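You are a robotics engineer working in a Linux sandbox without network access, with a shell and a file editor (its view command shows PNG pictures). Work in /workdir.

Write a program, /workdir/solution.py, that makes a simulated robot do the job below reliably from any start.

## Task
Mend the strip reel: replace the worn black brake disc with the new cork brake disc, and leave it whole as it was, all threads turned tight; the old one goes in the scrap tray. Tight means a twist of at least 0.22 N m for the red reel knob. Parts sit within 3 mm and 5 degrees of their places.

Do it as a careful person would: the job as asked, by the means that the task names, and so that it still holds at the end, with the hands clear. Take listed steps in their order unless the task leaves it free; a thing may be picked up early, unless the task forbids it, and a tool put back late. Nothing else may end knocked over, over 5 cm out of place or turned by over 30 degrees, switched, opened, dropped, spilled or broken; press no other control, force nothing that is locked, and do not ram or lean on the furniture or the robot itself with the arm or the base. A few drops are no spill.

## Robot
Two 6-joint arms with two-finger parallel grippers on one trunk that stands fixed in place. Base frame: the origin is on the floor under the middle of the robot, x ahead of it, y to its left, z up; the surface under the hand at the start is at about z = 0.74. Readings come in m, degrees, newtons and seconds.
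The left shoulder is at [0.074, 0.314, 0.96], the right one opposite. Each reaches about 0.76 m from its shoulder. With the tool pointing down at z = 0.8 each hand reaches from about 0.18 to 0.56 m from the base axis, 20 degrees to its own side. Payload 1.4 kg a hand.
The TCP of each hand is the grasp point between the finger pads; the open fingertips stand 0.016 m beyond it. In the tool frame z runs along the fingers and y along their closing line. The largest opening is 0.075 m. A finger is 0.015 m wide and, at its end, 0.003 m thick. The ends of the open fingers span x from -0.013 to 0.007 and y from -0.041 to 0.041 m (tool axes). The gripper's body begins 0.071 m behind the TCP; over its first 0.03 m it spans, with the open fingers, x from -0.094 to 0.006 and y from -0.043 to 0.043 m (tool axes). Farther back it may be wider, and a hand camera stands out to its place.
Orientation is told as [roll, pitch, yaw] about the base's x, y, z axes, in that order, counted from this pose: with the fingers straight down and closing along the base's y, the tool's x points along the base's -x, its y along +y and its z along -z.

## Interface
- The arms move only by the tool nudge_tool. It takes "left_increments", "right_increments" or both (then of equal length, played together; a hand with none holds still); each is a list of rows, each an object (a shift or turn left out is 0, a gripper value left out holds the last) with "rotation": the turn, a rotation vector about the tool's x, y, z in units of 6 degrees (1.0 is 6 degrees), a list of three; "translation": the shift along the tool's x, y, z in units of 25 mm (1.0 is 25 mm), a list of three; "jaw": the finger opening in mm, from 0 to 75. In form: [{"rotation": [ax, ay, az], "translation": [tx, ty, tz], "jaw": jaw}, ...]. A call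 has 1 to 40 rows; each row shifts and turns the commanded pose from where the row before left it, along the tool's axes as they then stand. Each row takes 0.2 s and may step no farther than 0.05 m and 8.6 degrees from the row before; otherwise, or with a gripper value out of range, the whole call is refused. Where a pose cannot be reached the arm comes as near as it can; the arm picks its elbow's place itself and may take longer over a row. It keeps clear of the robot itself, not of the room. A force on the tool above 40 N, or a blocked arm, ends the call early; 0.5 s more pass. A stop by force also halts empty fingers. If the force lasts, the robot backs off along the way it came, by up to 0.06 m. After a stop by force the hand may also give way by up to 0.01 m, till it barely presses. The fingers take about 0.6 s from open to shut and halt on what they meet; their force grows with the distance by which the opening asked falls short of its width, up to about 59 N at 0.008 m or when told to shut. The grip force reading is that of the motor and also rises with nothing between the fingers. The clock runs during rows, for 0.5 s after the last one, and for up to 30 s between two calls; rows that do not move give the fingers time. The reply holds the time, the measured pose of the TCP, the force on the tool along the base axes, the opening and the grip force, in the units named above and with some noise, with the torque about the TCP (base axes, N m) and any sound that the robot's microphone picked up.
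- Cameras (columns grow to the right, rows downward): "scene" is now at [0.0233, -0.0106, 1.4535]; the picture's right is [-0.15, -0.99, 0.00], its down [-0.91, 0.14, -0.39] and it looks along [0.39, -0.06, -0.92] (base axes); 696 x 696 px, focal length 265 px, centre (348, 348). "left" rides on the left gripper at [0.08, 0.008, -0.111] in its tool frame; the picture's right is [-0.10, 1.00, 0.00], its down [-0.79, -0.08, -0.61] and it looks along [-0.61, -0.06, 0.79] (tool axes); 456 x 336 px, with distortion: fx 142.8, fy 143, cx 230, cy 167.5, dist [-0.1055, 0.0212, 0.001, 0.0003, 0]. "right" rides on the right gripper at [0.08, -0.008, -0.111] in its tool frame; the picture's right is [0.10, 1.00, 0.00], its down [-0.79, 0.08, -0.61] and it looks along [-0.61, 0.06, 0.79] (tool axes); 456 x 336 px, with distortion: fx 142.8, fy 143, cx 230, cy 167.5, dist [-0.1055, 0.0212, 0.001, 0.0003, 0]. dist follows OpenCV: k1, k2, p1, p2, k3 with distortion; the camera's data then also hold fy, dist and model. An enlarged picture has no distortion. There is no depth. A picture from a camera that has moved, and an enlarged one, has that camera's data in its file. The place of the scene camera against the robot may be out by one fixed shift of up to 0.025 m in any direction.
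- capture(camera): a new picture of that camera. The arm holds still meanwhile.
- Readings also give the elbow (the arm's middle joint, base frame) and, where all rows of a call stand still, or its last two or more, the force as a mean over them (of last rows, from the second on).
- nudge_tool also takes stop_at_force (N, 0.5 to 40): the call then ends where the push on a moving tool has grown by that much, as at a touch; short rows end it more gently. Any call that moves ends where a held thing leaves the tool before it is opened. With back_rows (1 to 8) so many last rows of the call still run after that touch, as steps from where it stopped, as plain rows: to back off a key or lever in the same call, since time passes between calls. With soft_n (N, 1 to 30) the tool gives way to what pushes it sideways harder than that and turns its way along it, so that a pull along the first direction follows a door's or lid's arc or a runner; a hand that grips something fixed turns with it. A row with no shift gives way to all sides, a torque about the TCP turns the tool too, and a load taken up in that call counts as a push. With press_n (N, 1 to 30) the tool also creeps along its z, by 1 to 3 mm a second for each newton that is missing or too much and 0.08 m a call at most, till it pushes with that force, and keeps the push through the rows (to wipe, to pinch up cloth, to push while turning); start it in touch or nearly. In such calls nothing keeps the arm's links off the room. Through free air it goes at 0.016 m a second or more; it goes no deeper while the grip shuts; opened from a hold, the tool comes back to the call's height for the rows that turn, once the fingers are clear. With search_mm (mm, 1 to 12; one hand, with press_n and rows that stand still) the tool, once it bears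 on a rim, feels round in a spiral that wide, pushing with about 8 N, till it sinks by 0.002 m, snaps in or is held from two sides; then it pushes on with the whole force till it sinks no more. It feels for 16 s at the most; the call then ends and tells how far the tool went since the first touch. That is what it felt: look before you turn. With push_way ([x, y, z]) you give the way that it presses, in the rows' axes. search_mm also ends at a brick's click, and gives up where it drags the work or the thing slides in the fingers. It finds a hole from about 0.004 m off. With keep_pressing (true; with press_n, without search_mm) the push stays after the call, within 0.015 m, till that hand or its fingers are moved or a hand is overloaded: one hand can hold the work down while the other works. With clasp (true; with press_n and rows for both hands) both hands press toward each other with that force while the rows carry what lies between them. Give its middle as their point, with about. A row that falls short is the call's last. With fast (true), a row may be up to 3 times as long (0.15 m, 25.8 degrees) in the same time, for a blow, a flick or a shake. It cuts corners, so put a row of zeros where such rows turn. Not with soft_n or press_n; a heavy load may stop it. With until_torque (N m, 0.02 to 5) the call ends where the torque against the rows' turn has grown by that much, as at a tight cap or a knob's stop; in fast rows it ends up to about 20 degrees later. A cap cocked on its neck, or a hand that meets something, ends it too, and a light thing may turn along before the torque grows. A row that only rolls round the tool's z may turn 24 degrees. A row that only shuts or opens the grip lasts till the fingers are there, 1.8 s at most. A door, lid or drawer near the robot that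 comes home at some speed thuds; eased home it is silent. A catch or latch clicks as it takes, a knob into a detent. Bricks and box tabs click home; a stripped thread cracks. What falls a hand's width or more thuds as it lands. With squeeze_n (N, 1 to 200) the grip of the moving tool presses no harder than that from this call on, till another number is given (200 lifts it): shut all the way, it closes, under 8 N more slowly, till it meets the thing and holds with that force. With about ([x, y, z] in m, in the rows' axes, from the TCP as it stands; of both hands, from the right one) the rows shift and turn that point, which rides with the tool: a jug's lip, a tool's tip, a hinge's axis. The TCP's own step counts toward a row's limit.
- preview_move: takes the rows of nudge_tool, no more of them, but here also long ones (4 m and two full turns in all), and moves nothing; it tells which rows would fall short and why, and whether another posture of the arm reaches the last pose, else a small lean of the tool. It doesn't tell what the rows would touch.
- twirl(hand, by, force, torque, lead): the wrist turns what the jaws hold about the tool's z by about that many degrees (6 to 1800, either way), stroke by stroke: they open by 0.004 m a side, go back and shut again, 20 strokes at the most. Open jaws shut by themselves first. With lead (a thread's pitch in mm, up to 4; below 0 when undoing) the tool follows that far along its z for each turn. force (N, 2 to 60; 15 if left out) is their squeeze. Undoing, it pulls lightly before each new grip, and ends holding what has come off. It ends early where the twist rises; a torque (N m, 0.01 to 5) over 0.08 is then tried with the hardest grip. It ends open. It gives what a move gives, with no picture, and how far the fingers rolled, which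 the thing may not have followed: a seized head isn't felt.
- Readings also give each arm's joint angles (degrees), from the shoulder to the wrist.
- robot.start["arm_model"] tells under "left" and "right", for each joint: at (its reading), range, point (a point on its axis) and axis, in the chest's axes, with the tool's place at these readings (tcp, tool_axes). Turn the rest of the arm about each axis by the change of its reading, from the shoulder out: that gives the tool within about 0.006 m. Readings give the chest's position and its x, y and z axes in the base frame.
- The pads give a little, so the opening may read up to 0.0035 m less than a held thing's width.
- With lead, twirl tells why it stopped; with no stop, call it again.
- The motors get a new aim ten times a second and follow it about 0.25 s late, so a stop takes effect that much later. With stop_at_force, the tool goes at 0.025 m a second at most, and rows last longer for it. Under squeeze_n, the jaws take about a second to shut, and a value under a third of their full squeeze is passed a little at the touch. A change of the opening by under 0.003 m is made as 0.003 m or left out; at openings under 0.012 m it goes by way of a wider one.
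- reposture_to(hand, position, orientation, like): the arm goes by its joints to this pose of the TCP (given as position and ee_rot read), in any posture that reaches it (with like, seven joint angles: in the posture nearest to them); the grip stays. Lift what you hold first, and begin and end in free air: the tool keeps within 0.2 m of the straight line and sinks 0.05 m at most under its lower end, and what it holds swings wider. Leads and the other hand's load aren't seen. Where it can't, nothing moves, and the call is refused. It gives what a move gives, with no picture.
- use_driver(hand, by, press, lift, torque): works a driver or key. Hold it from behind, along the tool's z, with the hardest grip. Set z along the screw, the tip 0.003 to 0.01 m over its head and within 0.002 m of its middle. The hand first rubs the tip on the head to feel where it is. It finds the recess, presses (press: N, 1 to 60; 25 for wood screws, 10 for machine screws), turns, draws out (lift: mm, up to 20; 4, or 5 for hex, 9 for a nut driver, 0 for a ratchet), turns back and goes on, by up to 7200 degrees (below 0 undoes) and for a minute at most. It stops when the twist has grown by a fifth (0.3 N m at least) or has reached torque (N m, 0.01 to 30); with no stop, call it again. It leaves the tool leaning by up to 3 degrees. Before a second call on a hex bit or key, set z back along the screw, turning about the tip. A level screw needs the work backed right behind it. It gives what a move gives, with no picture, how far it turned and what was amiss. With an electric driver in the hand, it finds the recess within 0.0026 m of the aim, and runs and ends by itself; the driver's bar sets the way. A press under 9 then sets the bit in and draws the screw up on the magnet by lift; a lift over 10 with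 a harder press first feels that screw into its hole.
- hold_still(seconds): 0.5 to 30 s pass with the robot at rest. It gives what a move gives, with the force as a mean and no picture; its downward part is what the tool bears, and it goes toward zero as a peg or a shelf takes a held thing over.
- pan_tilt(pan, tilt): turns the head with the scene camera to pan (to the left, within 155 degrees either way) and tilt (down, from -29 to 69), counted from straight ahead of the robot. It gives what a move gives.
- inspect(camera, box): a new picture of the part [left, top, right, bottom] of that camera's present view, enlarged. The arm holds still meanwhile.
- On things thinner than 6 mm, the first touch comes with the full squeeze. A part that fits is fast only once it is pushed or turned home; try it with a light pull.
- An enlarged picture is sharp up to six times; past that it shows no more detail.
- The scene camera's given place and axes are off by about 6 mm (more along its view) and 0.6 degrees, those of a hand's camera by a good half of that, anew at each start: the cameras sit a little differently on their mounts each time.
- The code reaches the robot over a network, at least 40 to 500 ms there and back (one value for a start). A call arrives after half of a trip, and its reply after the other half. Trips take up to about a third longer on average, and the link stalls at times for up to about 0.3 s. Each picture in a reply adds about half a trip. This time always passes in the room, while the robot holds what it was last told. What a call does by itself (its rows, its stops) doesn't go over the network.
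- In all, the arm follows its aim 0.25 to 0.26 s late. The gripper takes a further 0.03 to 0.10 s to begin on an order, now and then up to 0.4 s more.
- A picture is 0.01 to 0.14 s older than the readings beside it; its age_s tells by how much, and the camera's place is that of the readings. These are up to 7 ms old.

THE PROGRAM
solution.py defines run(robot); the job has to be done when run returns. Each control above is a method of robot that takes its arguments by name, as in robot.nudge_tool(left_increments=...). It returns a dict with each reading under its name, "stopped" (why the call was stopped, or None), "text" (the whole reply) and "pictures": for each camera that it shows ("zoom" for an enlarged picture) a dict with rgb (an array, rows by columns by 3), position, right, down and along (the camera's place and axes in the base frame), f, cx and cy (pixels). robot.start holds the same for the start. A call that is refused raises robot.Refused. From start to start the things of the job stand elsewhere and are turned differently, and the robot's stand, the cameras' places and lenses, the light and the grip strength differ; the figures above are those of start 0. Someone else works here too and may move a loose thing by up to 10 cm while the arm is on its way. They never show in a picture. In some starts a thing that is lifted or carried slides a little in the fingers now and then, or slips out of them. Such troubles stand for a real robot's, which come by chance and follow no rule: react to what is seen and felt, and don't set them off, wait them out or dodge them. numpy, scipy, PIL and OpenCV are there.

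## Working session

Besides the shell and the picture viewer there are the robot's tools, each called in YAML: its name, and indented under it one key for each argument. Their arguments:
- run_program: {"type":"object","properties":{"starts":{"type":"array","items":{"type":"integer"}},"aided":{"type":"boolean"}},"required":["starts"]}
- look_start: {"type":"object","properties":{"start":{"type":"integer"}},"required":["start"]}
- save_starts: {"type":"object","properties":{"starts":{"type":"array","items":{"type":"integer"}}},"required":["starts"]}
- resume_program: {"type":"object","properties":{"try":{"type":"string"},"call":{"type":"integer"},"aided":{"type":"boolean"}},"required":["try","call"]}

Start 0 reads:
clock: 0.0
left_position: [0.2159, 0.5025, 1.0129]
left_ee_rot: [0.2, -0.1, 0.2]
left_contact_force: [0.7, 0.3, -0.4]
left_wrist_torque: [-0.01, -0.01, 0.03]
left_width: 0.075
left_grip_force: 0.1
left_joint angles: [-45.3, 2.9, 0.0, 94.1, 82.8, 90.1, -45.1]
left_elbow: [0.083, 0.3241, 1.224]
right_position: [0.2781, -0.0216, 1.0123]
right_ee_rot: [2.2, -1.6, 0.1]
right_contact_force: [-0.4, -0.3, 0.0]
right_wrist_torque: [0.0, 0.03, -0.01]
right_width: 0.075
right_grip_force: 0.1
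right_joint angles: [46.6, 23.2, 0.0, 69.0, 85.1, 89.6, 46.5]
right_elbow: [0.145, -0.21, 1.203]
chest position: [0.0, 0.0, 0.96]
chest axes: [[1.0, 0.0, 0.0], [0.0, 1.0, 0.0], [0.0, 0.0, 1.0]]
head pan, tilt: [-8.7, 67.1]
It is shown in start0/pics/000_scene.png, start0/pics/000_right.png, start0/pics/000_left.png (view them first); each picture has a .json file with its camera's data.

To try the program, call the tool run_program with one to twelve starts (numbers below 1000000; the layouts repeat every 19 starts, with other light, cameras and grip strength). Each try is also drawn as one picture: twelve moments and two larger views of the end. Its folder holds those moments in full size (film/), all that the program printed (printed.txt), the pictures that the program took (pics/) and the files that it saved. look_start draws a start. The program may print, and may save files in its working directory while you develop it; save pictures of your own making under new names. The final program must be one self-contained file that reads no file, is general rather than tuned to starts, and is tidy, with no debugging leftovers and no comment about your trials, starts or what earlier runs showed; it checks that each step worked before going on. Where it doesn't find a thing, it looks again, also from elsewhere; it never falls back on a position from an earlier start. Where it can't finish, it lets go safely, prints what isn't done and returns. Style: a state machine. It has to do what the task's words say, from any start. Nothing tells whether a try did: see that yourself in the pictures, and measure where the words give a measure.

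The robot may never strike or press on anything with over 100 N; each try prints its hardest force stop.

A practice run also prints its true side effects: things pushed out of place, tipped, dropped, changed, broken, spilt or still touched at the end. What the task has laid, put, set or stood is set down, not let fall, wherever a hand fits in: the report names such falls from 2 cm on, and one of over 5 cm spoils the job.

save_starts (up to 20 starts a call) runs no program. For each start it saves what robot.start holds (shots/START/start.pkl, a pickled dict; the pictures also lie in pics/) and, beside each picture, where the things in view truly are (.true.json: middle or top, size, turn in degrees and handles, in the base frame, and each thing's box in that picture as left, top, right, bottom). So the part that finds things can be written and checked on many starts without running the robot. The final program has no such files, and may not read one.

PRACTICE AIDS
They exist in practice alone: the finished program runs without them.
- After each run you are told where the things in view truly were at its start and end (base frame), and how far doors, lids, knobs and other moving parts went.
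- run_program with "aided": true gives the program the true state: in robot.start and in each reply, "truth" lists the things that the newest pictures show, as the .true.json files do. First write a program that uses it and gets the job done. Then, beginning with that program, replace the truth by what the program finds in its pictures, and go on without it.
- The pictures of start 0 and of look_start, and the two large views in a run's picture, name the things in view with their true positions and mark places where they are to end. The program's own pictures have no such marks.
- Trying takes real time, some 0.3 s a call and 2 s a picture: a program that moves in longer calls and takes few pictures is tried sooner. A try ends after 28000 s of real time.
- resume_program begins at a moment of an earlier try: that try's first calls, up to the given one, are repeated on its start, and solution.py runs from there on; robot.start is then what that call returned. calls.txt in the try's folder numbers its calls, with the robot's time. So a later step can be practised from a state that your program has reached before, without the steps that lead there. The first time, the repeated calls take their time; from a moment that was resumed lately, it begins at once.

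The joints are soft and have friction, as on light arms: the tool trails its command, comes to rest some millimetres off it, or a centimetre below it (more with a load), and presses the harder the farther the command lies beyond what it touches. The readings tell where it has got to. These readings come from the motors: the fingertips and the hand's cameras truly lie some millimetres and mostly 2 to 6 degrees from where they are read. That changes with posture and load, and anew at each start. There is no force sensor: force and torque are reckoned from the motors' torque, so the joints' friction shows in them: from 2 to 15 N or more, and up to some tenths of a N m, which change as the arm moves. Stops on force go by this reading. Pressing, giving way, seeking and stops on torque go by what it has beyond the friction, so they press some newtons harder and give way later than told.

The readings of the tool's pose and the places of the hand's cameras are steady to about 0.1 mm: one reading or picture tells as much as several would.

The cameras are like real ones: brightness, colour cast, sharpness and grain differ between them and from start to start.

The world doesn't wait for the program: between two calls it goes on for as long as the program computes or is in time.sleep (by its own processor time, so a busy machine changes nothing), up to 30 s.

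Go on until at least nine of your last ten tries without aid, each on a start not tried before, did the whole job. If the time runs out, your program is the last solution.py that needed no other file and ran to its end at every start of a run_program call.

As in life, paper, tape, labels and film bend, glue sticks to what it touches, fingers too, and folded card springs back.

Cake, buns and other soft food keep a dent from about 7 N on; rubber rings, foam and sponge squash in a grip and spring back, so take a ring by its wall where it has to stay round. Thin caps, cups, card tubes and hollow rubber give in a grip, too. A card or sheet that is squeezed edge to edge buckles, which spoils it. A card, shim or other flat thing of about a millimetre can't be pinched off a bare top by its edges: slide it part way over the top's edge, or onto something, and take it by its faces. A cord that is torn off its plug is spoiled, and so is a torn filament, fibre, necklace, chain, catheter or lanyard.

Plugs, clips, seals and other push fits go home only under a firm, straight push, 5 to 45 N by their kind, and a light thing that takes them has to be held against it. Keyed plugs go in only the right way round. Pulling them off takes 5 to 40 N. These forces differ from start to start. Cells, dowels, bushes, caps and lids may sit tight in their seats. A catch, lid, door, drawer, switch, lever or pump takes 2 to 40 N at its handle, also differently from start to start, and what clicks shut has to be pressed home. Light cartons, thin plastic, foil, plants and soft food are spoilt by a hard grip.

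```bash
cd /workdir; ls -laR . | head -50; for f in start0/pics/*.json; do echo $f; cat $f; echo; done; nproc; free -g; python3 -c "import numpy, scipy, cv2, PIL; print(numpy.__version__, scipy.__version__, cv2.__version__, PIL.__version__)"; pip list 2>/dev/null
```

```text
.:
total 16
drwxr-xr-x  4 agent agent 4096 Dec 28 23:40 .
drwxr-xr-x 22 root  root  4096 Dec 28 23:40 ..
drwxr-xr-x  2 agent agent 4096 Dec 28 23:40 pics
drwxr-xr-x  3 agent agent 4096 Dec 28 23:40 start0

./pics:
total 8
drwxr-xr-x 2 agent agent 4096 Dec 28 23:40 .
drwxr-xr-x 4 agent agent 4096 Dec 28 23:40 ..

./start0:
total 12
drwxr-xr-x 3 agent agent 4096 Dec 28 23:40 .
drwxr-xr-x 4 agent agent 4096 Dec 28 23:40 ..
drwxr-xr-x 2 agent agent 4096 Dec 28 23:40 pics

./start0/pics:
total 1060
drwxr-xr-x 2 agent agent   4096 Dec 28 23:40 .
drwxr-xr-x 3 agent agent   4096 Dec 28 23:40 ..
-rw-r--r-- 1 agent agent    275 Jan  1  1970 000_left.json
-rw-r--r-- 1 agent agent 198875 Jan  1  1970 000_left.png
-rw-r--r-- 1 agent agent    274 Jan  1  1970 000_right.json
-rw-r--r-- 1 agent agent 238354 Jan  1  1970 000_right.png
-rw-r--r-- 1 agent agent    197 Jan  1  1970 000_scene.json
-rw-r--r-- 1 agent agent 621823 Jan  1  1970 000_scene.png
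start0/pics/000_left.json
{"position": [0.1354, 0.5093, 1.1233], "right": [0.0942, 0.9955, 0.0038], "down": [0.788, -0.0769, 0.6109], "along": [0.6086, -0.0547, -0.7917], "f": 142.8, "cx": 230.0, "cy": 167.5, "fy": 143.0, "dist": [-0.1055, 0.0212, 0.001, 0.0003, 0], "model": "radial", "age_s": 0.034}
start0/pics/000_right.json
{"position": [0.1935, -0.0338, 1.1204], "right": [-0.0995, 0.9944, 0.0359], "down": [0.771, 0.0542, 0.6345], "along": [0.629, 0.0908, -0.7721], "f": 142.8, "cx": 230.0, "cy": 167.5, "fy": 143.0, "dist": [-0.1055, 0.0212, 0.001, 0.0003, 0], "model": "radial", "age_s": 0.032}
start0/pics/000_scene.json
{"position": [0.0233, -0.0106, 1.4535], "right": [-0.1506, -0.9886, 0.0], "down": [-0.9105, 0.1387, -0.3895], "along": [0.385, -0.0587, -0.921], "f": 265.0, "cx": 348.0, "cy": 348.0, "age_s": 0.04}
2
               total        used        free      shared  buff/cache   available
Mem:               3           0           3           0           0           3
Swap:              0           0           0
2.3.5 1.16.1 4.12.0 12.3.0
```

View /workdir/start0/pics/000_scene.png

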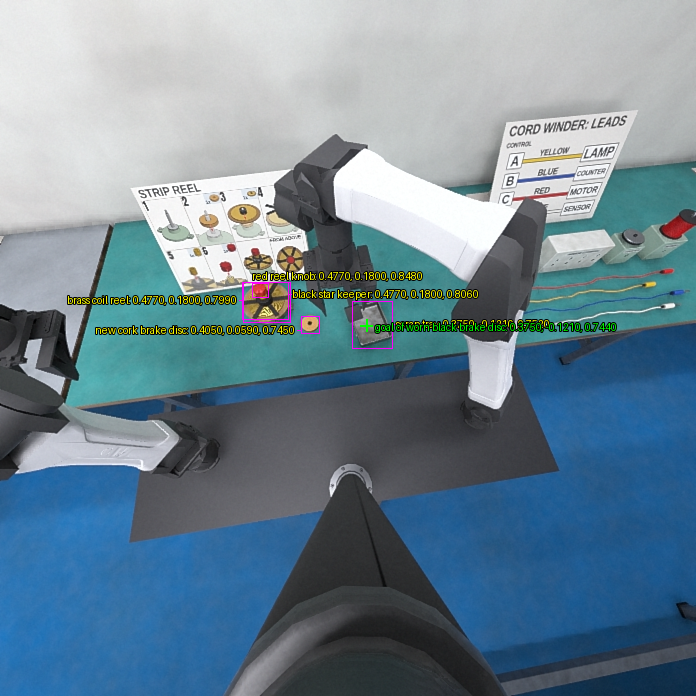

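View /workdir/start0/pics/000_right.png

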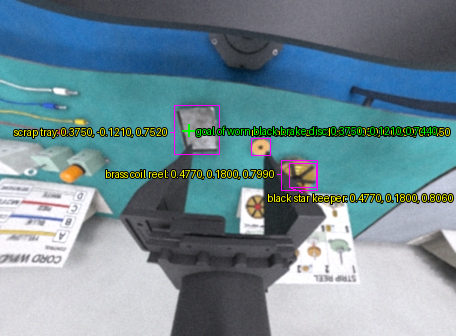

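View /workdir/start0/pics/000_left.png

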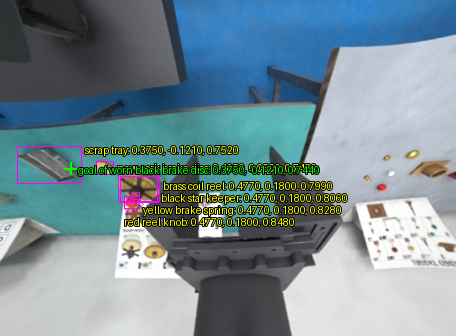

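save_starts:
  starts: [0,1,2,3,4,5,6,7,8,9,10,11,12,13,14,15,16,17,18]

```text
shots/0: start.pkl, pics/000_scene.true.json, pics/000_right.true.json, pics/000_left.true.json
shots/1: start.pkl, pics/000_scene.true.json, pics/000_right.true.json, pics/000_left.true.json
shots/2: start.pkl, pics/000_scene.true.json, pics/000_right.true.json, pics/000_left.true.json
shots/3: start.pkl, pics/000_scene.true.json, pics/000_right.true.json, pics/000_left.true.json
shots/4: start.pkl, pics/000_scene.true.json, pics/000_right.true.json, pics/000_left.true.json
shots/5: start.pkl, pics/000_scene.true.json, pics/000_right.true.json, pics/000_left.true.json
shots/6: start.pkl, pics/000_scene.true.json, pics/000_right.true.json, pics/000_left.true.json
shots/7: start.pkl, pics/000_scene.true.json, pics/000_right.true.json, pics/000_left.true.json
shots/8: start.pkl, pics/000_scene.true.json, pics/000_right.true.json, pics/000_left.true.json
shots/9: start.pkl, pics/000_scene.true.json, pics/000_right.true.json, pics/000_left.true.json
shots/10: start.pkl, pics/000_scene.true.json, pics/000_right.true.json, pics/000_left.true.json
shots/11: start.pkl, pics/000_scene.true.json, pics/000_right.true.json, pics/000_left.true.json
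shots/12: start.pkl, pics/000_scene.true.json, pics/000_right.true.json, pics/000_left.true.json
shots/13: start.pkl, pics/000_scene.true.json, pics/000_right.true.json, pics/000_left.true.json
shots/14: start.pkl, pics/000_scene.true.json, pics/000_right.true.json, pics/000_left.true.json
shots/15: start.pkl, pics/000_scene.true.json, pics/000_right.true.json, pics/000_left.true.json
shots/16: start.pkl, pics/000_scene.true.json, pics/000_right.true.json, pics/000_left.true.json
shots/17: start.pkl, pics/000_scene.true.json, pics/000_right.true.json, pics/000_left.true.json
shots/18: start.pkl, pics/000_scene.true.json, pics/000_right.true.json, pics/000_left.true.json
```

```bash
cd /workdir; ls shots/0 shots/0/pics; cat shots/0/pics/000_scene.true.json; echo; cat shots/0/pics/000_left.true.json; python3 -c "
import pickle
d=pickle.load(open('shots/0/start.pkl','rb'))
for k,v in d.items():
    if k=='pictures':
        for c,p in v.items(): print(c,{a:(b if a!='rgb' else b.shape) for a,b in p.items()})
    else: print(k,repr(v))
"
```

```text
shots/0:
pics
start.pkl

shots/0/pics:
000_left.json
000_left.png
000_left.true.json
000_right.json
000_right.png
000_right.true.json
000_scene.json
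000_scene.png
000_scene.true.json
{"time_s": 0.0, "things": [{"name": "new cork brake disc", "centre": [0.405, 0.059, 0.745], "size": [0.054, 0.054, 0.011], "yaw": -156.0, "tilt": 0, "foot_top_z": [0.74, 0.751], "box": [301, 316, 319, 333]}, {"name": "brass coil reel", "centre": [0.477, 0.18, 0.799], "size": [0.14, 0.14, 0.025], "yaw": -90.0, "tilt": 0, "foot_top_z": [0.787, 0.812], "box": [243, 282, 290, 322]}, {"name": "black star keeper", "centre": [0.477, 0.18, 0.806], "size": [0.136, 0.125, 0.023], "yaw": -90.0, "tilt": 0, "foot_top_z": [0.795, 0.818], "box": [242, 282, 288, 319]}, {"name": "yellow brake spring", "centre": [0.477, 0.18, 0.828], "size": [0.023, 0.023, 0.02], "yaw": -90.0, "tilt": 0, "foot_top_z": [0.818, 0.838]}, {"name": "red reel knob", "centre": [0.477, 0.18, 0.848], "size": [0.038, 0.038, 0.02], "yaw": -90.0, "tilt": 0, "foot_top_z": [0.838, 0.858], "box": [252, 283, 268, 297]}, {"name": "scrap tray", "top": [0.375, -0.121, 0.744], "size": [0.124, 0.094], "yaw": -171.0}, {"name": "scrap tray", "centre": [0.375, -0.121, 0.752], "size": [0.13, 0.1, 0.025], "yaw": -171.0, "tilt": 0, "foot_top_z": [0.74, 0.765], "box": [352, 301, 392, 348]}]}
{"time_s": 0.0, "things": [{"name": "new cork brake disc", "centre": [0.405, 0.059, 0.745], "size": [0.054, 0.054, 0.011], "yaw": -156.0, "tilt": 0, "foot_top_z": [0.74, 0.751], "box": [96, 161, 113, 174]}, {"name": "brass coil reel", "centre": [0.477, 0.18, 0.799], "size": [0.14, 0.14, 0.025], "yaw": -90.0, "tilt": 0, "foot_top_z": [0.787, 0.812], "box": [118, 174, 159, 201]}, {"name": "black star keeper", "centre": [0.477, 0.18, 0.806], "size": [0.136, 0.125, 0.023], "yaw": -90.0, "tilt": 0, "foot_top_z": [0.795, 0.818], "box": [120, 176, 157, 202]}, {"name": "yellow brake spring", "centre": [0.477, 0.18, 0.828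], "size": [0.023, 0.023, 0.02], "yaw": -90.0, "tilt": 0, "foot_top_z": [0.818, 0.838], "box": [131, 192, 139, 199]}, {"name": "red reel knob", "centre": [0.477, 0.18, 0.848], "size": [0.038, 0.038, 0.02], "yaw": -90.0, "tilt": 0, "foot_top_z": [0.838, 0.858], "box": [124, 196, 139, 208]}, {"name": "scrap tray", "top": [0.375, -0.121, 0.744], "size": [0.124, 0.094], "yaw": -171.0}, {"name": "scrap tray", "centre": [0.375, -0.121, 0.752], "size": [0.13, 0.1, 0.025], "yaw": -171.0, "tilt": 0, "foot_top_z": [0.74, 0.765], "box": [17, 146, 81, 183]}]}stopped None
text 'clock: 0.0\nleft_position: [0.2159, 0.5025, 1.0129]\nleft_ee_rot: [0.2, -0.1, 0.2]\nleft_contact_force: [0.7, 0.3, -0.4]\nleft_wrist_torque: [-0.01, -0.01, 0.03]\nleft_width: 0.075\nleft_grip_force: 0.1\nleft_joint angles: [-45.3, 2.9, 0.0, 94.1, 82.8, 90.1, -45.1]\nleft_elbow: [0.083, 0.3241, 1.224]\nright_position: [0.2781, -0.0216, 1.0123]\nright_ee_rot: [2.2, -1.6, 0.1]\nright_contact_force: [-0.4, -0.3, 0.0]\nright_wrist_torque: [0.0, 0.03, -0.01]\nright_width: 0.075\nright_grip_force: 0.1\nright_joint angles: [46.6, 23.2, 0.0, 69.0, 85.1, 89.6, 46.5]\nright_elbow: [0.145, -0.21, 1.203]\nchest position: [0.0, 0.0, 0.96]\nchest axes: [[1.0, 0.0, 0.0], [0.0, 1.0, 0.0], [0.0, 0.0, 1.0]]\nhead pan, tilt: [-8.7, 67.1]'
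clock 0.0
left_position [0.2159, 0.5025, 1.0129]
left_ee_rot [0.2, -0.1, 0.2]
left_contact_force [0.7, 0.3, -0.4]
left_wrist_torque [-0.01, -0.01, 0.03]
left_width 0.075
left_grip_force 0.1
left_joint angles [-45.3, 2.9, 0.0, 94.1, 82.8, 90.1, -45.1]
left_elbow [0.083, 0.3241, 1.224]
right_position [0.2781, -0.0216, 1.0123]
right_ee_rot [2.2, -1.6, 0.1]
right_contact_force [-0.4, -0.3, 0.0]
right_wrist_torque [0.0, 0.03, -0.01]
right_width 0.075
right_grip_force 0.1
right_joint angles [46.6, 23.2, 0.0, 69.0, 85.1, 89.6, 46.5]
right_elbow [0.145, -0.21, 1.203]
chest position [0.0, 0.0, 0.96]
chest axes [[1.0, 0.0, 0.0], [0.0, 1.0, 0.0], [0.0, 0.0, 1.0]]
head pan, tilt [-8.7, 67.1]
scene {'position': array([ 0.0233, -0.0106,  1.4535]), 'right': array([-0.1506, -0.9886,  0.    ]), 'down': array([-0.9105,  0.1387, -0.3895]), 'along': array([ 0.385 , -0.0587, -0.921 ]), 'f': 265.0, 'cx': 348.0, 'cy': 348.0, 'age_s': 0.04, 'rgb': (696, 696, 3)}
right {'position': array([ 0.1935, -0.0338,  1.1204]), 'right': array([-0.0995,  0.9944,  0.0359]), 'down': array([0.771 , 0.0542, 0.6345]), 'along': array([ 0.629 ,  0.0908, -0.7721]), 'f': 142.8, 'cx': 230.0, 'cy': 167.5, 'fy': 143.0, 'dist': array([-0.1055,  0.0212,  0.001 ,  0.0003,  0.    ]), 'model': 'radial', 'age_s': 0.032, 'rgb': (336, 456, 3)}
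left {'position': array([0.1354, 0.5093, 1.1233]), 'right': array([0.0942, 0.9955, 0.0038]), 'down': array([ 0.788 , -0.0769,  0.6109]), 'along': array([ 0.6086, -0.0547, -0.7917]), 'f': 142.8, 'cx': 230.0, 'cy': 167.5, 'fy': 143.0, 'dist': array([-0.1055,  0.0212,  0.001 ,  0.0003,  0.    ]), 'model': 'radial', 'age_s': 0.034, 'rgb': (336, 456, 3)}
arm_model {'left': {'at': [-45.32, 2.87, 0.01, 94.12, 82.76, 90.11, -45.09], 'range': [[-148.0, 173.0], [-88.0, 118.0], [0.0, 0.0], [2.0, 175.0], [-88.0, 88.0], [2.0, 178.0], [-118.0, 118.0]], 'point': [[0.06, 0.3, -0.0409], [0.0741, 0.3142, 0.0], [0.0741, 0.3142, 0.0], [0.0834, 0.3236, 0.2637], [0.2595, 0.5017, 0.2934], [0.2875, 0.53, 0.2196], [0.2598, 0.5021, 0.1841]], 'axis': [[0.0, 0.0, -1.0], [-0.711, 0.7032, 0.0], [0.0, 0.0, 0.0], [-0.711, 0.7032, 0.0], [-0.711, 0.7032, 0.0], [0.7032, 0.711, 0.0043], [-0.0017, -0.0043, 1.0]], 'slides': [False, False, False, False, False, False, False], 'tcp': [0.216, 0.5025, 0.053], 'tool_axes': [[-1.0, -0.0039, -0.0017], [-0.0039, 1.0, 0.0043], [0.0017, 0.0043, -1.0]]}, 'right': {'at': [46.59, 23.16, 0.0, 68.96, 85.14, 89.63, 46.46], 'range': [[-148.0, 173.0], [-88.0, 118.0], [0.0, 0.0], [2.0, 175.0], [-88.0, 88.0], [2.0, 178.0], [-118.0, 118.0]], 'point': [[0.06, -0.3, -0.0409], [0.0737, -0.2855, 0.0], [0.0737, -0.2855, 0.0], [0.1451, -0.21, 0.2427], [0.3149, -0.0306, 0.2936], [0.3444, 0.0007, 0.2216], [0.3183, -0.0266, 0.1845]], 'axis': [[0.0, 0.0, 1.0], [-0.7264, 0.6872, 0.0], [0.0, 0.0, 0.0], [-0.7264, 0.6872, 0.0], [-0.7264, 0.6872, 0.0], [-0.6865, -0.7256, -0.0478], [0.0282, 0.0391, -0.9988]], 'slides': [False, False, False, False, False, False, False], 'tcp': [0.278, -0.0216, 0.0524], 'tool_axes': [[-0.9996, -0.0018, -0.0283], [-0.0029, 0.9992, 0.039], [0.0282, 0.0391, -0.9988]]}}
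```

```bash
cd /workdir; mkdir -p v; python3 -c "
import pickle, numpy as np, cv2
ims=[]
for s in range(19):
    d=pickle.load(open(f'shots/{s}/start.pkl','rb'))
    im=d['pictures']['scene']['rgb'][100:460,60:640].copy()
    cv2.putText(im,str(s),(5,25),0,0.8,(255,0,0),2)
    ims.append(im)
ims.append(np.zeros_like(ims[0]))
for k in range(0,20,10):
  rows=[np.hstack(ims[k+i:k+i+2]) for i in range(0,10,2)]
  cv2.imwrite(f'v/all{k}.png',np.vstack(rows)[...,::-1])
"
```

```text
(no output)
```

View /workdir/v/all0.png

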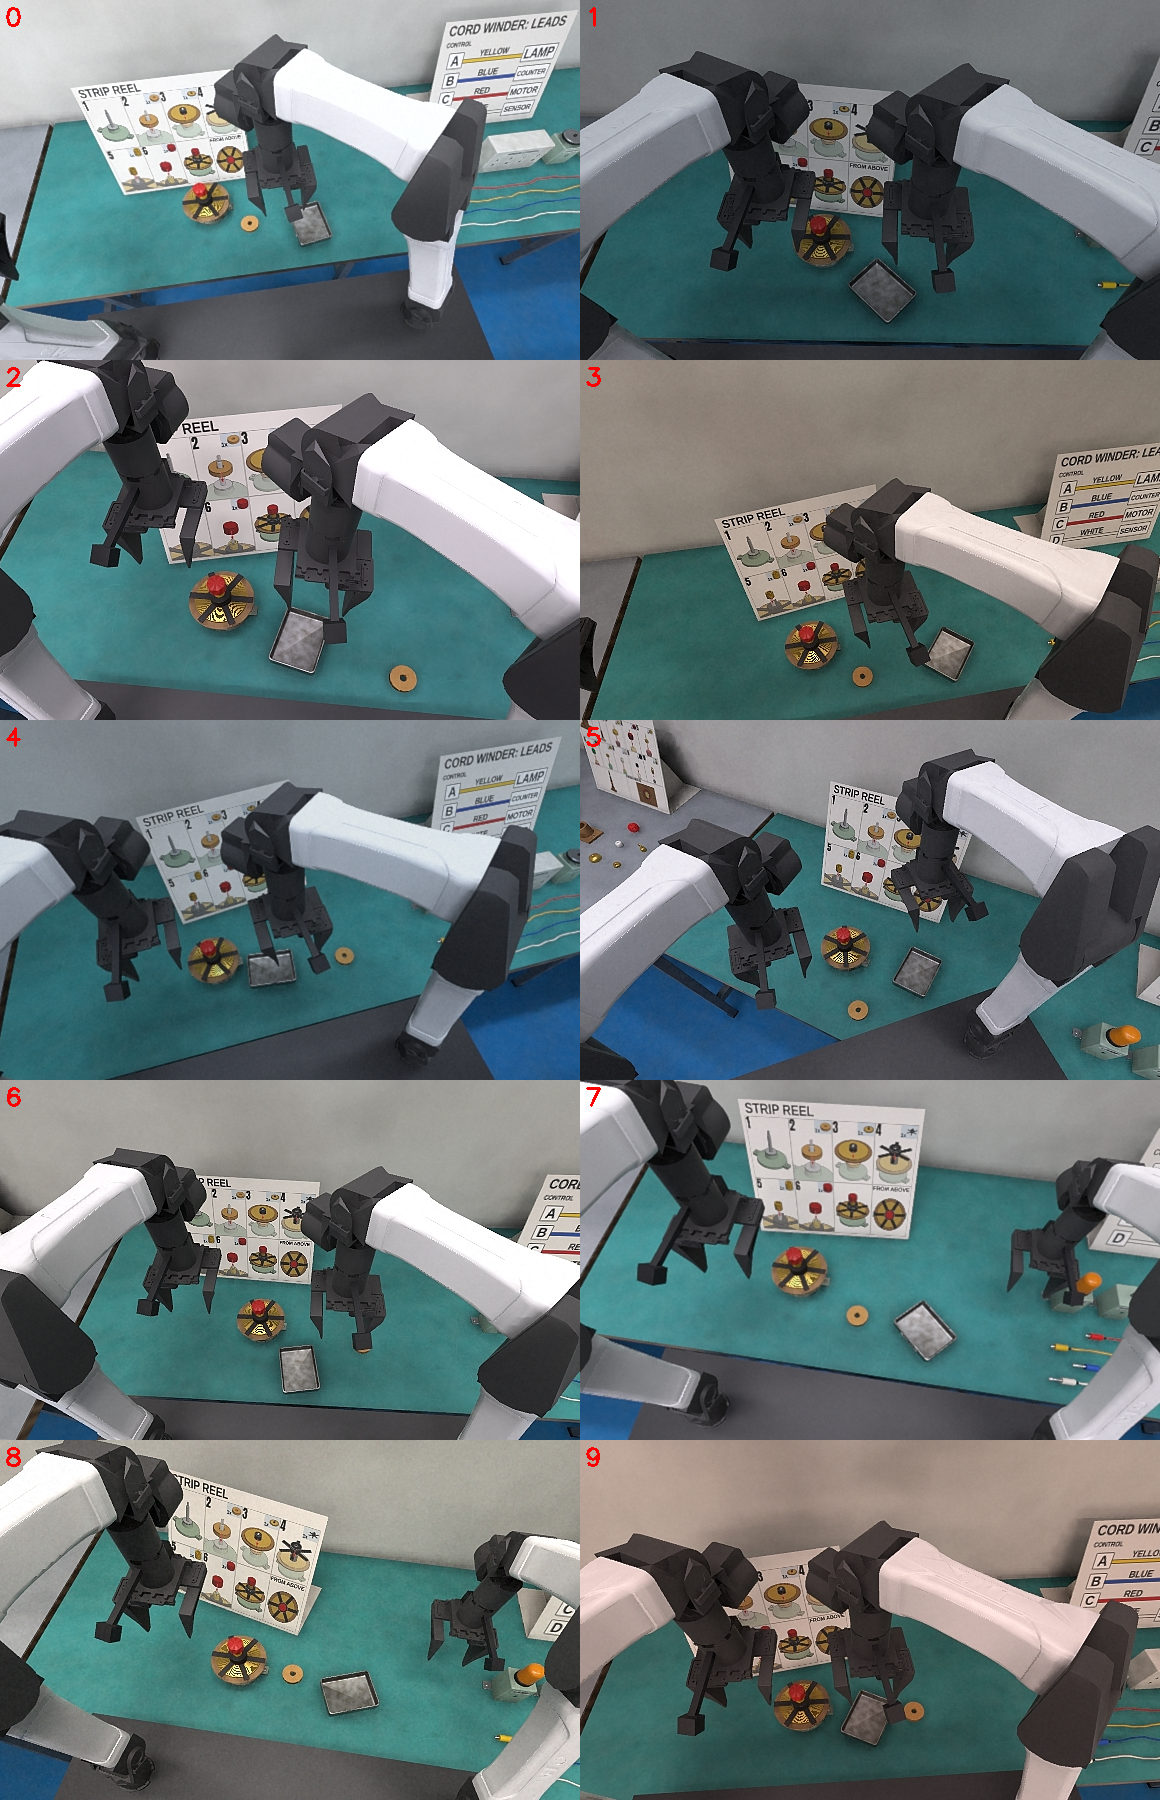

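View /workdir/v/all10.png

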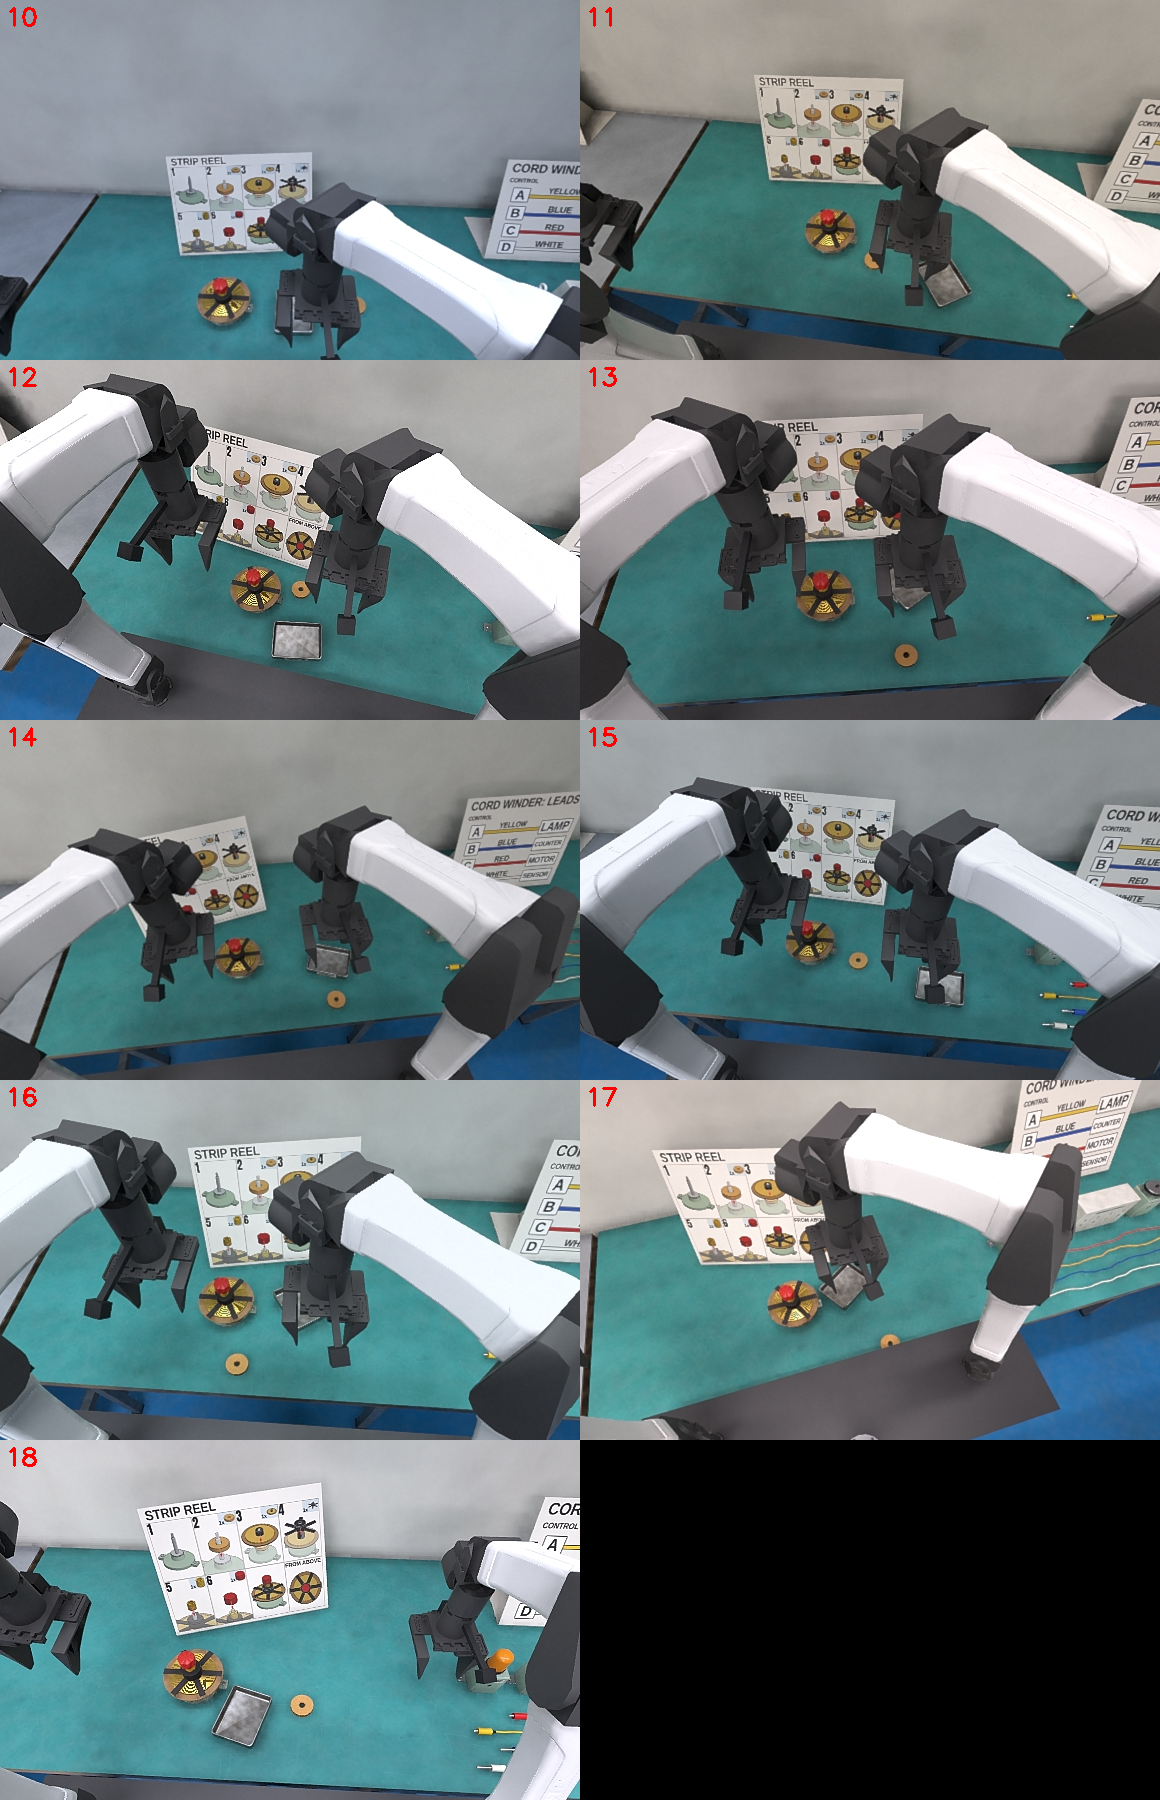

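```bash
cd /workdir; python3 -c "
import pickle, json
for s in range(19):
    d=pickle.load(open(f'shots/{s}/start.pkl','rb'))
    T={}
    for c in ['scene','left','right']:
        for t in json.load(open(f'shots/{s}/pics/000_{c}.true.json'))['things']:
            if 'centre' in t: T[t['name']]=t
    print(s, 'L',d['left_position'],d['left_ee_rot'],'R',d['right_position'],d['right_ee_rot'],d['head pan, tilt'],d['chest position'])
    for n,t in T.items(): print('    ',n,t['centre'],t['size'],t['yaw'],t['foot_top_z'])
"
```

```text
0 L [0.2159, 0.5025, 1.0129] [0.2, -0.1, 0.2] R [0.2781, -0.0216, 1.0123] [2.2, -1.6, 0.1] [-8.7, 67.1] [0.0, 0.0, 0.96]
     new cork brake disc [0.405, 0.059, 0.745] [0.054, 0.054, 0.011] -156.0 [0.74, 0.751]
     brass coil reel [0.477, 0.18, 0.799] [0.14, 0.14, 0.025] -90.0 [0.787, 0.812]
     black star keeper [0.477, 0.18, 0.806] [0.136, 0.125, 0.023] -90.0 [0.795, 0.818]
     yellow brake spring [0.477, 0.18, 0.828] [0.023, 0.023, 0.02] -90.0 [0.818, 0.838]
     red reel knob [0.477, 0.18, 0.848] [0.038, 0.038, 0.02] -90.0 [0.838, 0.858]
     scrap tray [0.375, -0.121, 0.752] [0.13, 0.1, 0.025] -171.0 [0.74, 0.765]
1 L [0.2895, 0.168, 1.013] [0.2, -0.1, -0.2] R [0.2645, -0.0653, 1.0129] [0.3, 0.1, 0.2] [1.0, 62.3] [-0.0001, 0.0002, 0.96]
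     new cork brake disc [0.473, -0.183, 0.745] [0.054, 0.054, 0.011] -26.0 [0.74, 0.751]
     brass coil reel [0.427, 0.13, 0.799] [0.14, 0.14, 0.025] -90.0 [0.787, 0.812]
     black star keeper [0.427, 0.13, 0.806] [0.136, 0.125, 0.023] -90.0 [0.795, 0.818]
     yellow brake spring [0.427, 0.13, 0.828] [0.023, 0.023, 0.02] -90.0 [0.818, 0.838]
     red reel knob [0.427, 0.13, 0.848] [0.038, 0.038, 0.02] -90.0 [0.838, 0.858]
     scrap tray [0.311, -0.014, 0.752] [0.13, 0.1, 0.025] 46.0 [0.74, 0.765]
     strip reel leaflet [0.638, 0.166, 0.873] [0.42, 0.193, 0.265] -97.0 [0.74, 1.005]
2 L [0.3271, 0.2212, 1.013] [-0.1, -0.1, -0.1] R [0.2715, -0.025, 1.0119] [0.3, 0.0, 0.1] [5.0, 63.8] [0.0, 0.0, 0.96]
     new cork brake disc [0.251, -0.21, 0.745] [0.054, 0.054, 0.011] 169.0 [0.74, 0.751]
     brass coil reel [0.377, 0.18, 0.799] [0.14, 0.14, 0.025] -90.0 [0.787, 0.812]
     black star keeper [0.377, 0.18, 0.806] [0.136, 0.125, 0.023] -90.0 [0.795, 0.818]
     yellow brake spring [0.377, 0.18, 0.828] [0.023, 0.023, 0.02] -90.0 [0.818, 0.838]
     red reel knob [0.377, 0.18, 0.848] [0.038, 0.038, 0.02] -90.0 [0.838, 0.858]
     scrap tray [0.313, 0.005, 0.752] [0.13, 0.1, 0.025] -14.0 [0.74, 0.765]
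     strip reel leaflet [0.624, 0.152, 0.873] [0.42, 0.193, 0.265] -77.0 [0.74, 1.005]
3 L [0.2602, 0.4599, 1.0103] [0.6, -0.1, 0.2] R [0.2569, -0.0947, 1.0126] [-0.1, -0.2, 0.1] [-9.9, 58.5] [-0.0001, 0.0001, 0.96]
     new cork brake disc [0.279, -0.042, 0.745] [0.054, 0.054, 0.011] -158.0 [0.74, 0.751]
     brass coil reel [0.377, 0.08, 0.799] [0.14, 0.14, 0.025] -90.0 [0.787, 0.812]
     black star keeper [0.377, 0.08, 0.806] [0.136, 0.125, 0.023] -90.0 [0.795, 0.818]
     yellow brake spring [0.377, 0.08, 0.828] [0.023, 0.023, 0.02] -90.0 [0.818, 0.838]
     red reel knob [0.377, 0.08, 0.848] [0.038, 0.038, 0.02] -90.0 [0.838, 0.858]
     scrap tray [0.3, -0.283, 0.752] [0.13, 0.1, 0.025] -42.0 [0.74, 0.765]
     strip reel leaflet [0.628, 0.046, 0.873] [0.42, 0.193, 0.265] -81.0 [0.74, 1.005]
4 L [0.2964, 0.154, 1.0131] [-0.2, 0.1, 0.0] R [0.2557, -0.0975, 1.0127] [0.0, -0.1, 0.0] [-15.4, 62.6] [0.0001, -0.0001, 0.96]
     new cork brake disc [0.363, -0.282, 0.745] [0.054, 0.054, 0.011] 38.0 [0.74, 0.751]
     brass coil reel [0.427, 0.08, 0.799] [0.14, 0.14, 0.025] -90.0 [0.787, 0.812]
     black star keeper [0.427, 0.08, 0.806] [0.136, 0.125, 0.023] -90.0 [0.795, 0.818]
     red reel knob [0.427, 0.08, 0.848] [0.038, 0.038, 0.02] -90.0 [0.838, 0.858]
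     scrap tray [0.375, -0.067, 0.752] [0.13, 0.1, 0.025] 83.0 [0.74, 0.765]
5 L [0.2702, 0.045, 1.0132] [0.0, -0.2, -0.1] R [0.2917, -0.2669, 1.0129] [0.2, -0.2, 0.0] [-19.5, 63.8] [-0.0, -0.0, 0.9599]
     new cork brake disc [0.252, -0.082, 0.745] [0.054, 0.054, 0.011] -161.0 [0.74, 0.751]
     brass coil reel [0.429, -0.104, 0.799] [0.14, 0.14, 0.025] -135.0 [0.787, 0.812]
     black star keeper [0.429, -0.104, 0.806] [0.136, 0.125, 0.023] -135.0 [0.795, 0.818]
     red reel knob [0.429, -0.104, 0.848] [0.038, 0.038, 0.02] -135.0 [0.838, 0.858]
     scrap tray [0.302, -0.276, 0.752] [0.13, 0.1, 0.025] -48.0 [0.74, 0.765]
     strip reel leaflet [0.653, -0.322, 0.873] [0.42, 0.193, 0.265] -132.0 [0.74, 1.005]
6 L [0.3153, 0.2394, 1.0127] [0.1, -0.2, -0.1] R [0.2685, -0.0513, 1.0134] [0.5, 0.0, 0.1] [3.5, 60.9] [-0.0001, 0.0, 0.96]
     new cork brake disc [0.379, -0.168, 0.745] [0.054, 0.054, 0.011] 100.0 [0.74, 0.751]
     brass coil reel [0.427, 0.13, 0.799] [0.14, 0.14, 0.025] -90.0 [0.787, 0.812]
     black star keeper [0.427, 0.13, 0.806] [0.136, 0.125, 0.023] -90.0 [0.795, 0.818]
     yellow brake spring [0.427, 0.13, 0.828] [0.023, 0.023, 0.02] -90.0 [0.818, 0.838]
     red reel knob [0.427, 0.13, 0.848] [0.038, 0.038, 0.02] -90.0 [0.838, 0.858]
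     scrap tray [0.291, 0.014, 0.752] [0.13, 0.1, 0.025] 9.0 [0.74, 0.765]
     strip reel leaflet [0.701, 0.19, 0.873] [0.42, 0.193, 0.265] -93.0 [0.74, 1.005]
7 L [0.279, 0.2791, 1.0129] [-0.2, 0.0, 0.0] R [0.3995, -0.2992, 0.8844] [0.2, -0.2, 0.2] [8.6, 68.8] [0.0001, 0.0001, 0.96]
     new cork brake disc [0.341, 0.068, 0.745] [0.054, 0.054, 0.011] 25.0 [0.74, 0.751]
     brass coil reel [0.427, 0.23, 0.799] [0.14, 0.14, 0.025] -90.0 [0.787, 0.812]
     black star keeper [0.427, 0.23, 0.806] [0.136, 0.125, 0.023] -90.0 [0.795, 0.818]
     red reel knob [0.427, 0.23, 0.848] [0.038, 0.038, 0.02] -90.0 [0.838, 0.858]
     yellow plug [0.335, -0.442, 0.747] [0.015, 0.015, 0.05] 1.0 [0.739, 0.756]
     scrap tray [0.325, -0.104, 0.752] [0.13, 0.1, 0.025] -135.0 [0.74, 0.765]
     white plug [0.251, -0.442, 0.747] [0.015, 0.015, 0.07] 1.0 [0.739, 0.756]
     strip reel leaflet [0.678, 0.181, 0.873] [0.42, 0.193, 0.265] -85.0 [0.74, 1.005]
8 L [0.2934, 0.2629, 1.013] [-0.1, 0.4, 0.0] R [0.3996, -0.2999, 0.8844] [-0.1, -0.3, 0.2] [8.3, 65.0] [-0.0, 0.0002, 0.96]
     new cork brake disc [0.377, 0.041, 0.745] [0.054, 0.054, 0.011] -113.0 [0.74, 0.751]
     brass coil reel [0.377, 0.18, 0.799] [0.14, 0.14, 0.025] -90.0 [0.787, 0.812]
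     black star keeper [0.377, 0.18, 0.806] [0.136, 0.125, 0.023] -90.0 [0.795, 0.818]
     red reel knob [0.377, 0.18, 0.848] [0.038, 0.038, 0.02] -90.0 [0.838, 0.858]
     scrap tray [0.342, -0.108, 0.752] [0.13, 0.1, 0.025] 110.0 [0.74, 0.765]
     yellow plug [0.285, -0.492, 0.747] [0.015, 0.015, 0.05] 1.0 [0.739, 0.756]
     strip reel leaflet [0.648, 0.224, 0.873] [0.42, 0.193, 0.265] -105.0 [0.74, 1.005]
9 L [0.2762, 0.1861, 1.013] [0.2, 0.4, -0.2] R [0.2698, -0.0416, 1.0131] [0.2, 0.0, 0.1] [-4.2, 60.2] [0.0001, -0.0001, 0.96]
     new cork brake disc [0.358, -0.157, 0.745] [0.054, 0.054, 0.011] -4.0 [0.74, 0.751]
     brass coil reel [0.377, 0.13, 0.799] [0.14, 0.14, 0.025] -90.0 [0.787, 0.812]
     black star keeper [0.377, 0.13, 0.806] [0.136, 0.125, 0.023] -90.0 [0.795, 0.818]
     yellow brake spring [0.377, 0.13, 0.828] [0.023, 0.023, 0.02] -90.0 [0.818, 0.838]
     red reel knob [0.377, 0.13, 0.848] [0.038, 0.038, 0.02] -90.0 [0.838, 0.858]
     scrap tray [0.344, -0.035, 0.752] [0.13, 0.1, 0.025] -27.0 [0.74, 0.765]
     strip reel leaflet [0.605, 0.212, 0.873] [0.42, 0.193, 0.265] -81.0 [0.74, 1.005]
10 L [0.2274, 0.4953, 1.0133] [0.8, -0.1, 0.2] R [0.2684, -0.0471, 1.0133] [0.3, 0.1, 0.2] [2.8, 48.0] [0.0, 0.0001, 0.9598]
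     new cork brake disc [0.502, -0.178, 0.745] [0.054, 0.054, 0.011] 60.0 [0.74, 0.751]
     brass coil reel [0.477, 0.18, 0.799] [0.14, 0.14, 0.025] -90.0 [0.787, 0.812]
     black star keeper [0.477, 0.18, 0.806] [0.136, 0.125, 0.023] -90.0 [0.795, 0.818]
     yellow brake spring [0.477, 0.18, 0.828] [0.023, 0.023, 0.02] -90.0 [0.818, 0.838]
     red reel knob [0.477, 0.18, 0.848] [0.038, 0.038, 0.02] -90.0 [0.838, 0.858]
     scrap tray [0.469, -0.007, 0.752] [0.13, 0.1, 0.025] 2.0 [0.74, 0.765]
11 L [0.2185, 0.501, 1.0118] [0.4, 0.1, 0.3] R [0.2717, -0.0253, 1.0123] [0.4, 0.0, 0.1] [7.9, 60.8] [0.0001, -0.0001, 0.9598]
     new cork brake disc [0.419, 0.047, 0.745] [0.054, 0.054, 0.011] -13.0 [0.74, 0.751]
     brass coil reel [0.477, 0.18, 0.799] [0.14, 0.14, 0.025] -90.0 [0.787, 0.812]
     black star keeper [0.477, 0.18, 0.806] [0.136, 0.125, 0.023] -90.0 [0.795, 0.818]
     yellow brake spring [0.477, 0.18, 0.828] [0.023, 0.023, 0.02] -90.0 [0.818, 0.838]
     red reel knob [0.477, 0.18, 0.848] [0.038, 0.038, 0.02] -90.0 [0.838, 0.858]
     scrap tray [0.381, -0.142, 0.752] [0.13, 0.1, 0.025] 31.0 [0.74, 0.765]
12 L [0.2922, 0.2679, 1.0116] [0.1, -0.1, 0.0] R [0.2721, -0.029, 1.0126] [0.1, -0.2, 0.2] [13.5, 65.6] [0.0001, -0.0, 0.9599]
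     new cork brake disc [0.423, 0.061, 0.745] [0.054, 0.054, 0.011] 81.0 [0.74, 0.751]
     brass coil reel [0.377, 0.18, 0.799] [0.14, 0.14, 0.025] -90.0 [0.787, 0.812]
     black star keeper [0.377, 0.18, 0.806] [0.136, 0.125, 0.023] -90.0 [0.795, 0.818]
     yellow brake spring [0.377, 0.18, 0.828] [0.023, 0.023, 0.02] -90.0 [0.818, 0.838]
     red reel knob [0.377, 0.18, 0.848] [0.038, 0.038, 0.02] -90.0 [0.838, 0.858]
     scrap tray [0.266, 0.038, 0.752] [0.13, 0.1, 0.025] -80.0 [0.74, 0.765]
     strip reel leaflet [0.62, 0.229, 0.873] [0.42, 0.193, 0.265] -98.0 [0.74, 1.005]
13 L [0.3082, 0.1307, 1.0132] [0.0, -0.2, -0.2] R [0.2584, -0.09, 1.0131] [0.1, -0.1, 0.1] [-3.6, 62.8] [-0.0001, -0.0001, 0.96]
     new cork brake disc [0.269, -0.107, 0.745] [0.054, 0.054, 0.011] 46.0 [0.74, 0.751]
     brass coil reel [0.427, 0.08, 0.799] [0.14, 0.14, 0.025] -90.0 [0.787, 0.812]
     black star keeper [0.427, 0.08, 0.806] [0.136, 0.125, 0.023] -90.0 [0.795, 0.818]
     red reel knob [0.427, 0.08, 0.848] [0.038, 0.038, 0.02] -90.0 [0.838, 0.858]
     scrap tray [0.463, -0.127, 0.752] [0.13, 0.1, 0.025] -146.0 [0.74, 0.765]
14 L [0.3004, 0.1437, 1.0132] [-0.2, 0.2, -0.3] R [0.3001, -0.1463, 1.0132] [0.4, -0.1, 0.1] [-5.8, 60.7] [0.0, -0.0001, 0.9601]
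     new cork brake disc [0.318, -0.2, 0.745] [0.054, 0.054, 0.011] -41.0 [0.74, 0.751]
     brass coil reel [0.477, 0.08, 0.799] [0.14, 0.14, 0.025] -90.0 [0.787, 0.812]
     black star keeper [0.477, 0.08, 0.806] [0.136, 0.125, 0.023] -90.0 [0.795, 0.818]
     yellow brake spring [0.477, 0.08, 0.828] [0.023, 0.023, 0.02] -90.0 [0.818, 0.838]
     red reel knob [0.477, 0.08, 0.848] [0.038, 0.038, 0.02] -90.0 [0.838, 0.858]
     scrap tray [0.448, -0.202, 0.752] [0.13, 0.1, 0.025] -110.0 [0.74, 0.765]
15 L [0.322, 0.2264, 1.0132] [-0.1, 0.5, -0.1] R [0.269, -0.045, 1.0133] [0.2, 0.1, 0.1] [5.6, 60.0] [-0.0, 0.0002, 0.9601]
     new cork brake disc [0.447, 0.088, 0.745] [0.054, 0.054, 0.011] -144.0 [0.74, 0.751]
     brass coil reel [0.477, 0.23, 0.799] [0.14, 0.14, 0.025] -90.0 [0.787, 0.812]
     black star keeper [0.477, 0.23, 0.806] [0.136, 0.125, 0.023] -90.0 [0.795, 0.818]
     yellow brake spring [0.477, 0.23, 0.828] [0.023, 0.023, 0.02] -90.0 [0.818, 0.838]
     red reel knob [0.477, 0.23, 0.848] [0.038, 0.038, 0.02] -90.0 [0.838, 0.858]
     scrap tray [0.382, -0.145, 0.752] [0.13, 0.1, 0.025] -96.0 [0.74, 0.765]
16 L [0.3189, 0.2334, 1.0131] [0.2, -0.1, -0.2] R [0.2708, -0.0401, 1.0131] [0.1, -0.2, 0.1] [4.6, 61.5] [-0.0002, 0.0, 0.96]
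     new cork brake disc [0.319, 0.135, 0.745] [0.054, 0.054, 0.011] -147.0 [0.74, 0.751]
     brass coil reel [0.477, 0.18, 0.799] [0.14, 0.14, 0.025] -90.0 [0.787, 0.812]
     black star keeper [0.477, 0.18, 0.806] [0.136, 0.125, 0.023] -90.0 [0.795, 0.818]
     red reel knob [0.477, 0.18, 0.848] [0.038, 0.038, 0.02] -90.0 [0.838, 0.858]
     scrap tray [0.498, -0.01, 0.752] [0.13, 0.1, 0.025] 33.0 [0.74, 0.765]
17 L [0.2516, 0.4682, 1.0105] [0.5, 0.0, 0.0] R [0.263, -0.0764, 1.0129] [-0.1, -0.1, 0.1] [-16.9, 68.8] [0.0002, 0.0002, 0.96]
     new cork brake disc [0.198, -0.147, 0.745] [0.054, 0.054, 0.011] 6.0 [0.74, 0.751]
     brass coil reel [0.377, 0.08, 0.799] [0.14, 0.14, 0.025] -90.0 [0.787, 0.812]
     black star keeper [0.377, 0.08, 0.806] [0.136, 0.125, 0.023] -90.0 [0.795, 0.818]
     yellow brake spring [0.377, 0.08, 0.828] [0.023, 0.023, 0.02] -90.0 [0.818, 0.838]
     red reel knob [0.377, 0.08, 0.848] [0.038, 0.038, 0.02] -90.0 [0.838, 0.858]
     scrap tray [0.408, -0.077, 0.752] [0.13, 0.1, 0.025] 124.0 [0.74, 0.765]
18 L [0.3038, 0.3779, 1.0131] [0.1, 0.4, 0.6] R [0.4, -0.2998, 0.8844] [0.2, -0.3, 0.0] [3.0, 61.5] [0.0001, -0.0, 0.9602]
     new cork brake disc [0.378, -0.027, 0.745] [0.054, 0.054, 0.011] 42.0 [0.74, 0.751]
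     brass coil reel [0.427, 0.23, 0.799] [0.14, 0.14, 0.025] -90.0 [0.787, 0.812]
     black star keeper [0.427, 0.23, 0.806] [0.136, 0.125, 0.023] -90.0 [0.795, 0.818]
     yellow brake spring [0.427, 0.23, 0.828] [0.023, 0.023, 0.02] -90.0 [0.818, 0.838]
     red reel knob [0.427, 0.23, 0.848] [0.038, 0.038, 0.02] -90.0 [0.838, 0.858]
     yellow plug [0.335, -0.442, 0.747] [0.015, 0.015, 0.05] 1.0 [0.739, 0.756]
     white plug [0.251, -0.442, 0.747] [0.015, 0.015, 0.07] 1.0 [0.739, 0.756]
     scrap tray [0.341, 0.108, 0.752] [0.13, 0.1, 0.025] 163.0 [0.74, 0.765]
```

```bash
cd /workdir; cat > solution.py <<'EOF'
import numpy as np
def run(robot):
    r=robot.inspect(camera="scene", box=[190,135,400,305])
    print(r['text'])
    p=r['pictures']['zoom']; print({k:(v if k!='rgb' else v.shape) for k,v in p.items()})
    robot.inspect(camera="scene", box=[200,160,300,230])
    robot.inspect(camera="scene", box=[290,150,390,230])
    robot.inspect(camera="scene", box=[205,215,305,300])
    robot.inspect(camera="scene", box=[290,205,390,290])
    r=robot.inspect(camera="scene", box=[210,290,300,380])
    p=r['pictures']['zoom']; print({k:(v if k!='rgb' else v.shape) for k,v in p.items()})
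    r=robot.inspect(camera="scene", box=[260,320,390,420])
    r=robot.inspect(camera="left", box=[150,100,310,260])
    p=r['pictures']['zoom']; print({k:(v if k!='rgb' else v.shape) for k,v in p.items()})
    r=robot.nudge_tool(left_increments=[{"translation":[0,0,-0.2]}])
    print(r['text']); print(r.keys(), r['pictures'].keys())
    r=robot.preview_move(left_increments=[{"translation":[-8,0,0]}])
    print(r)
EOF
```

```text
(no output)
```

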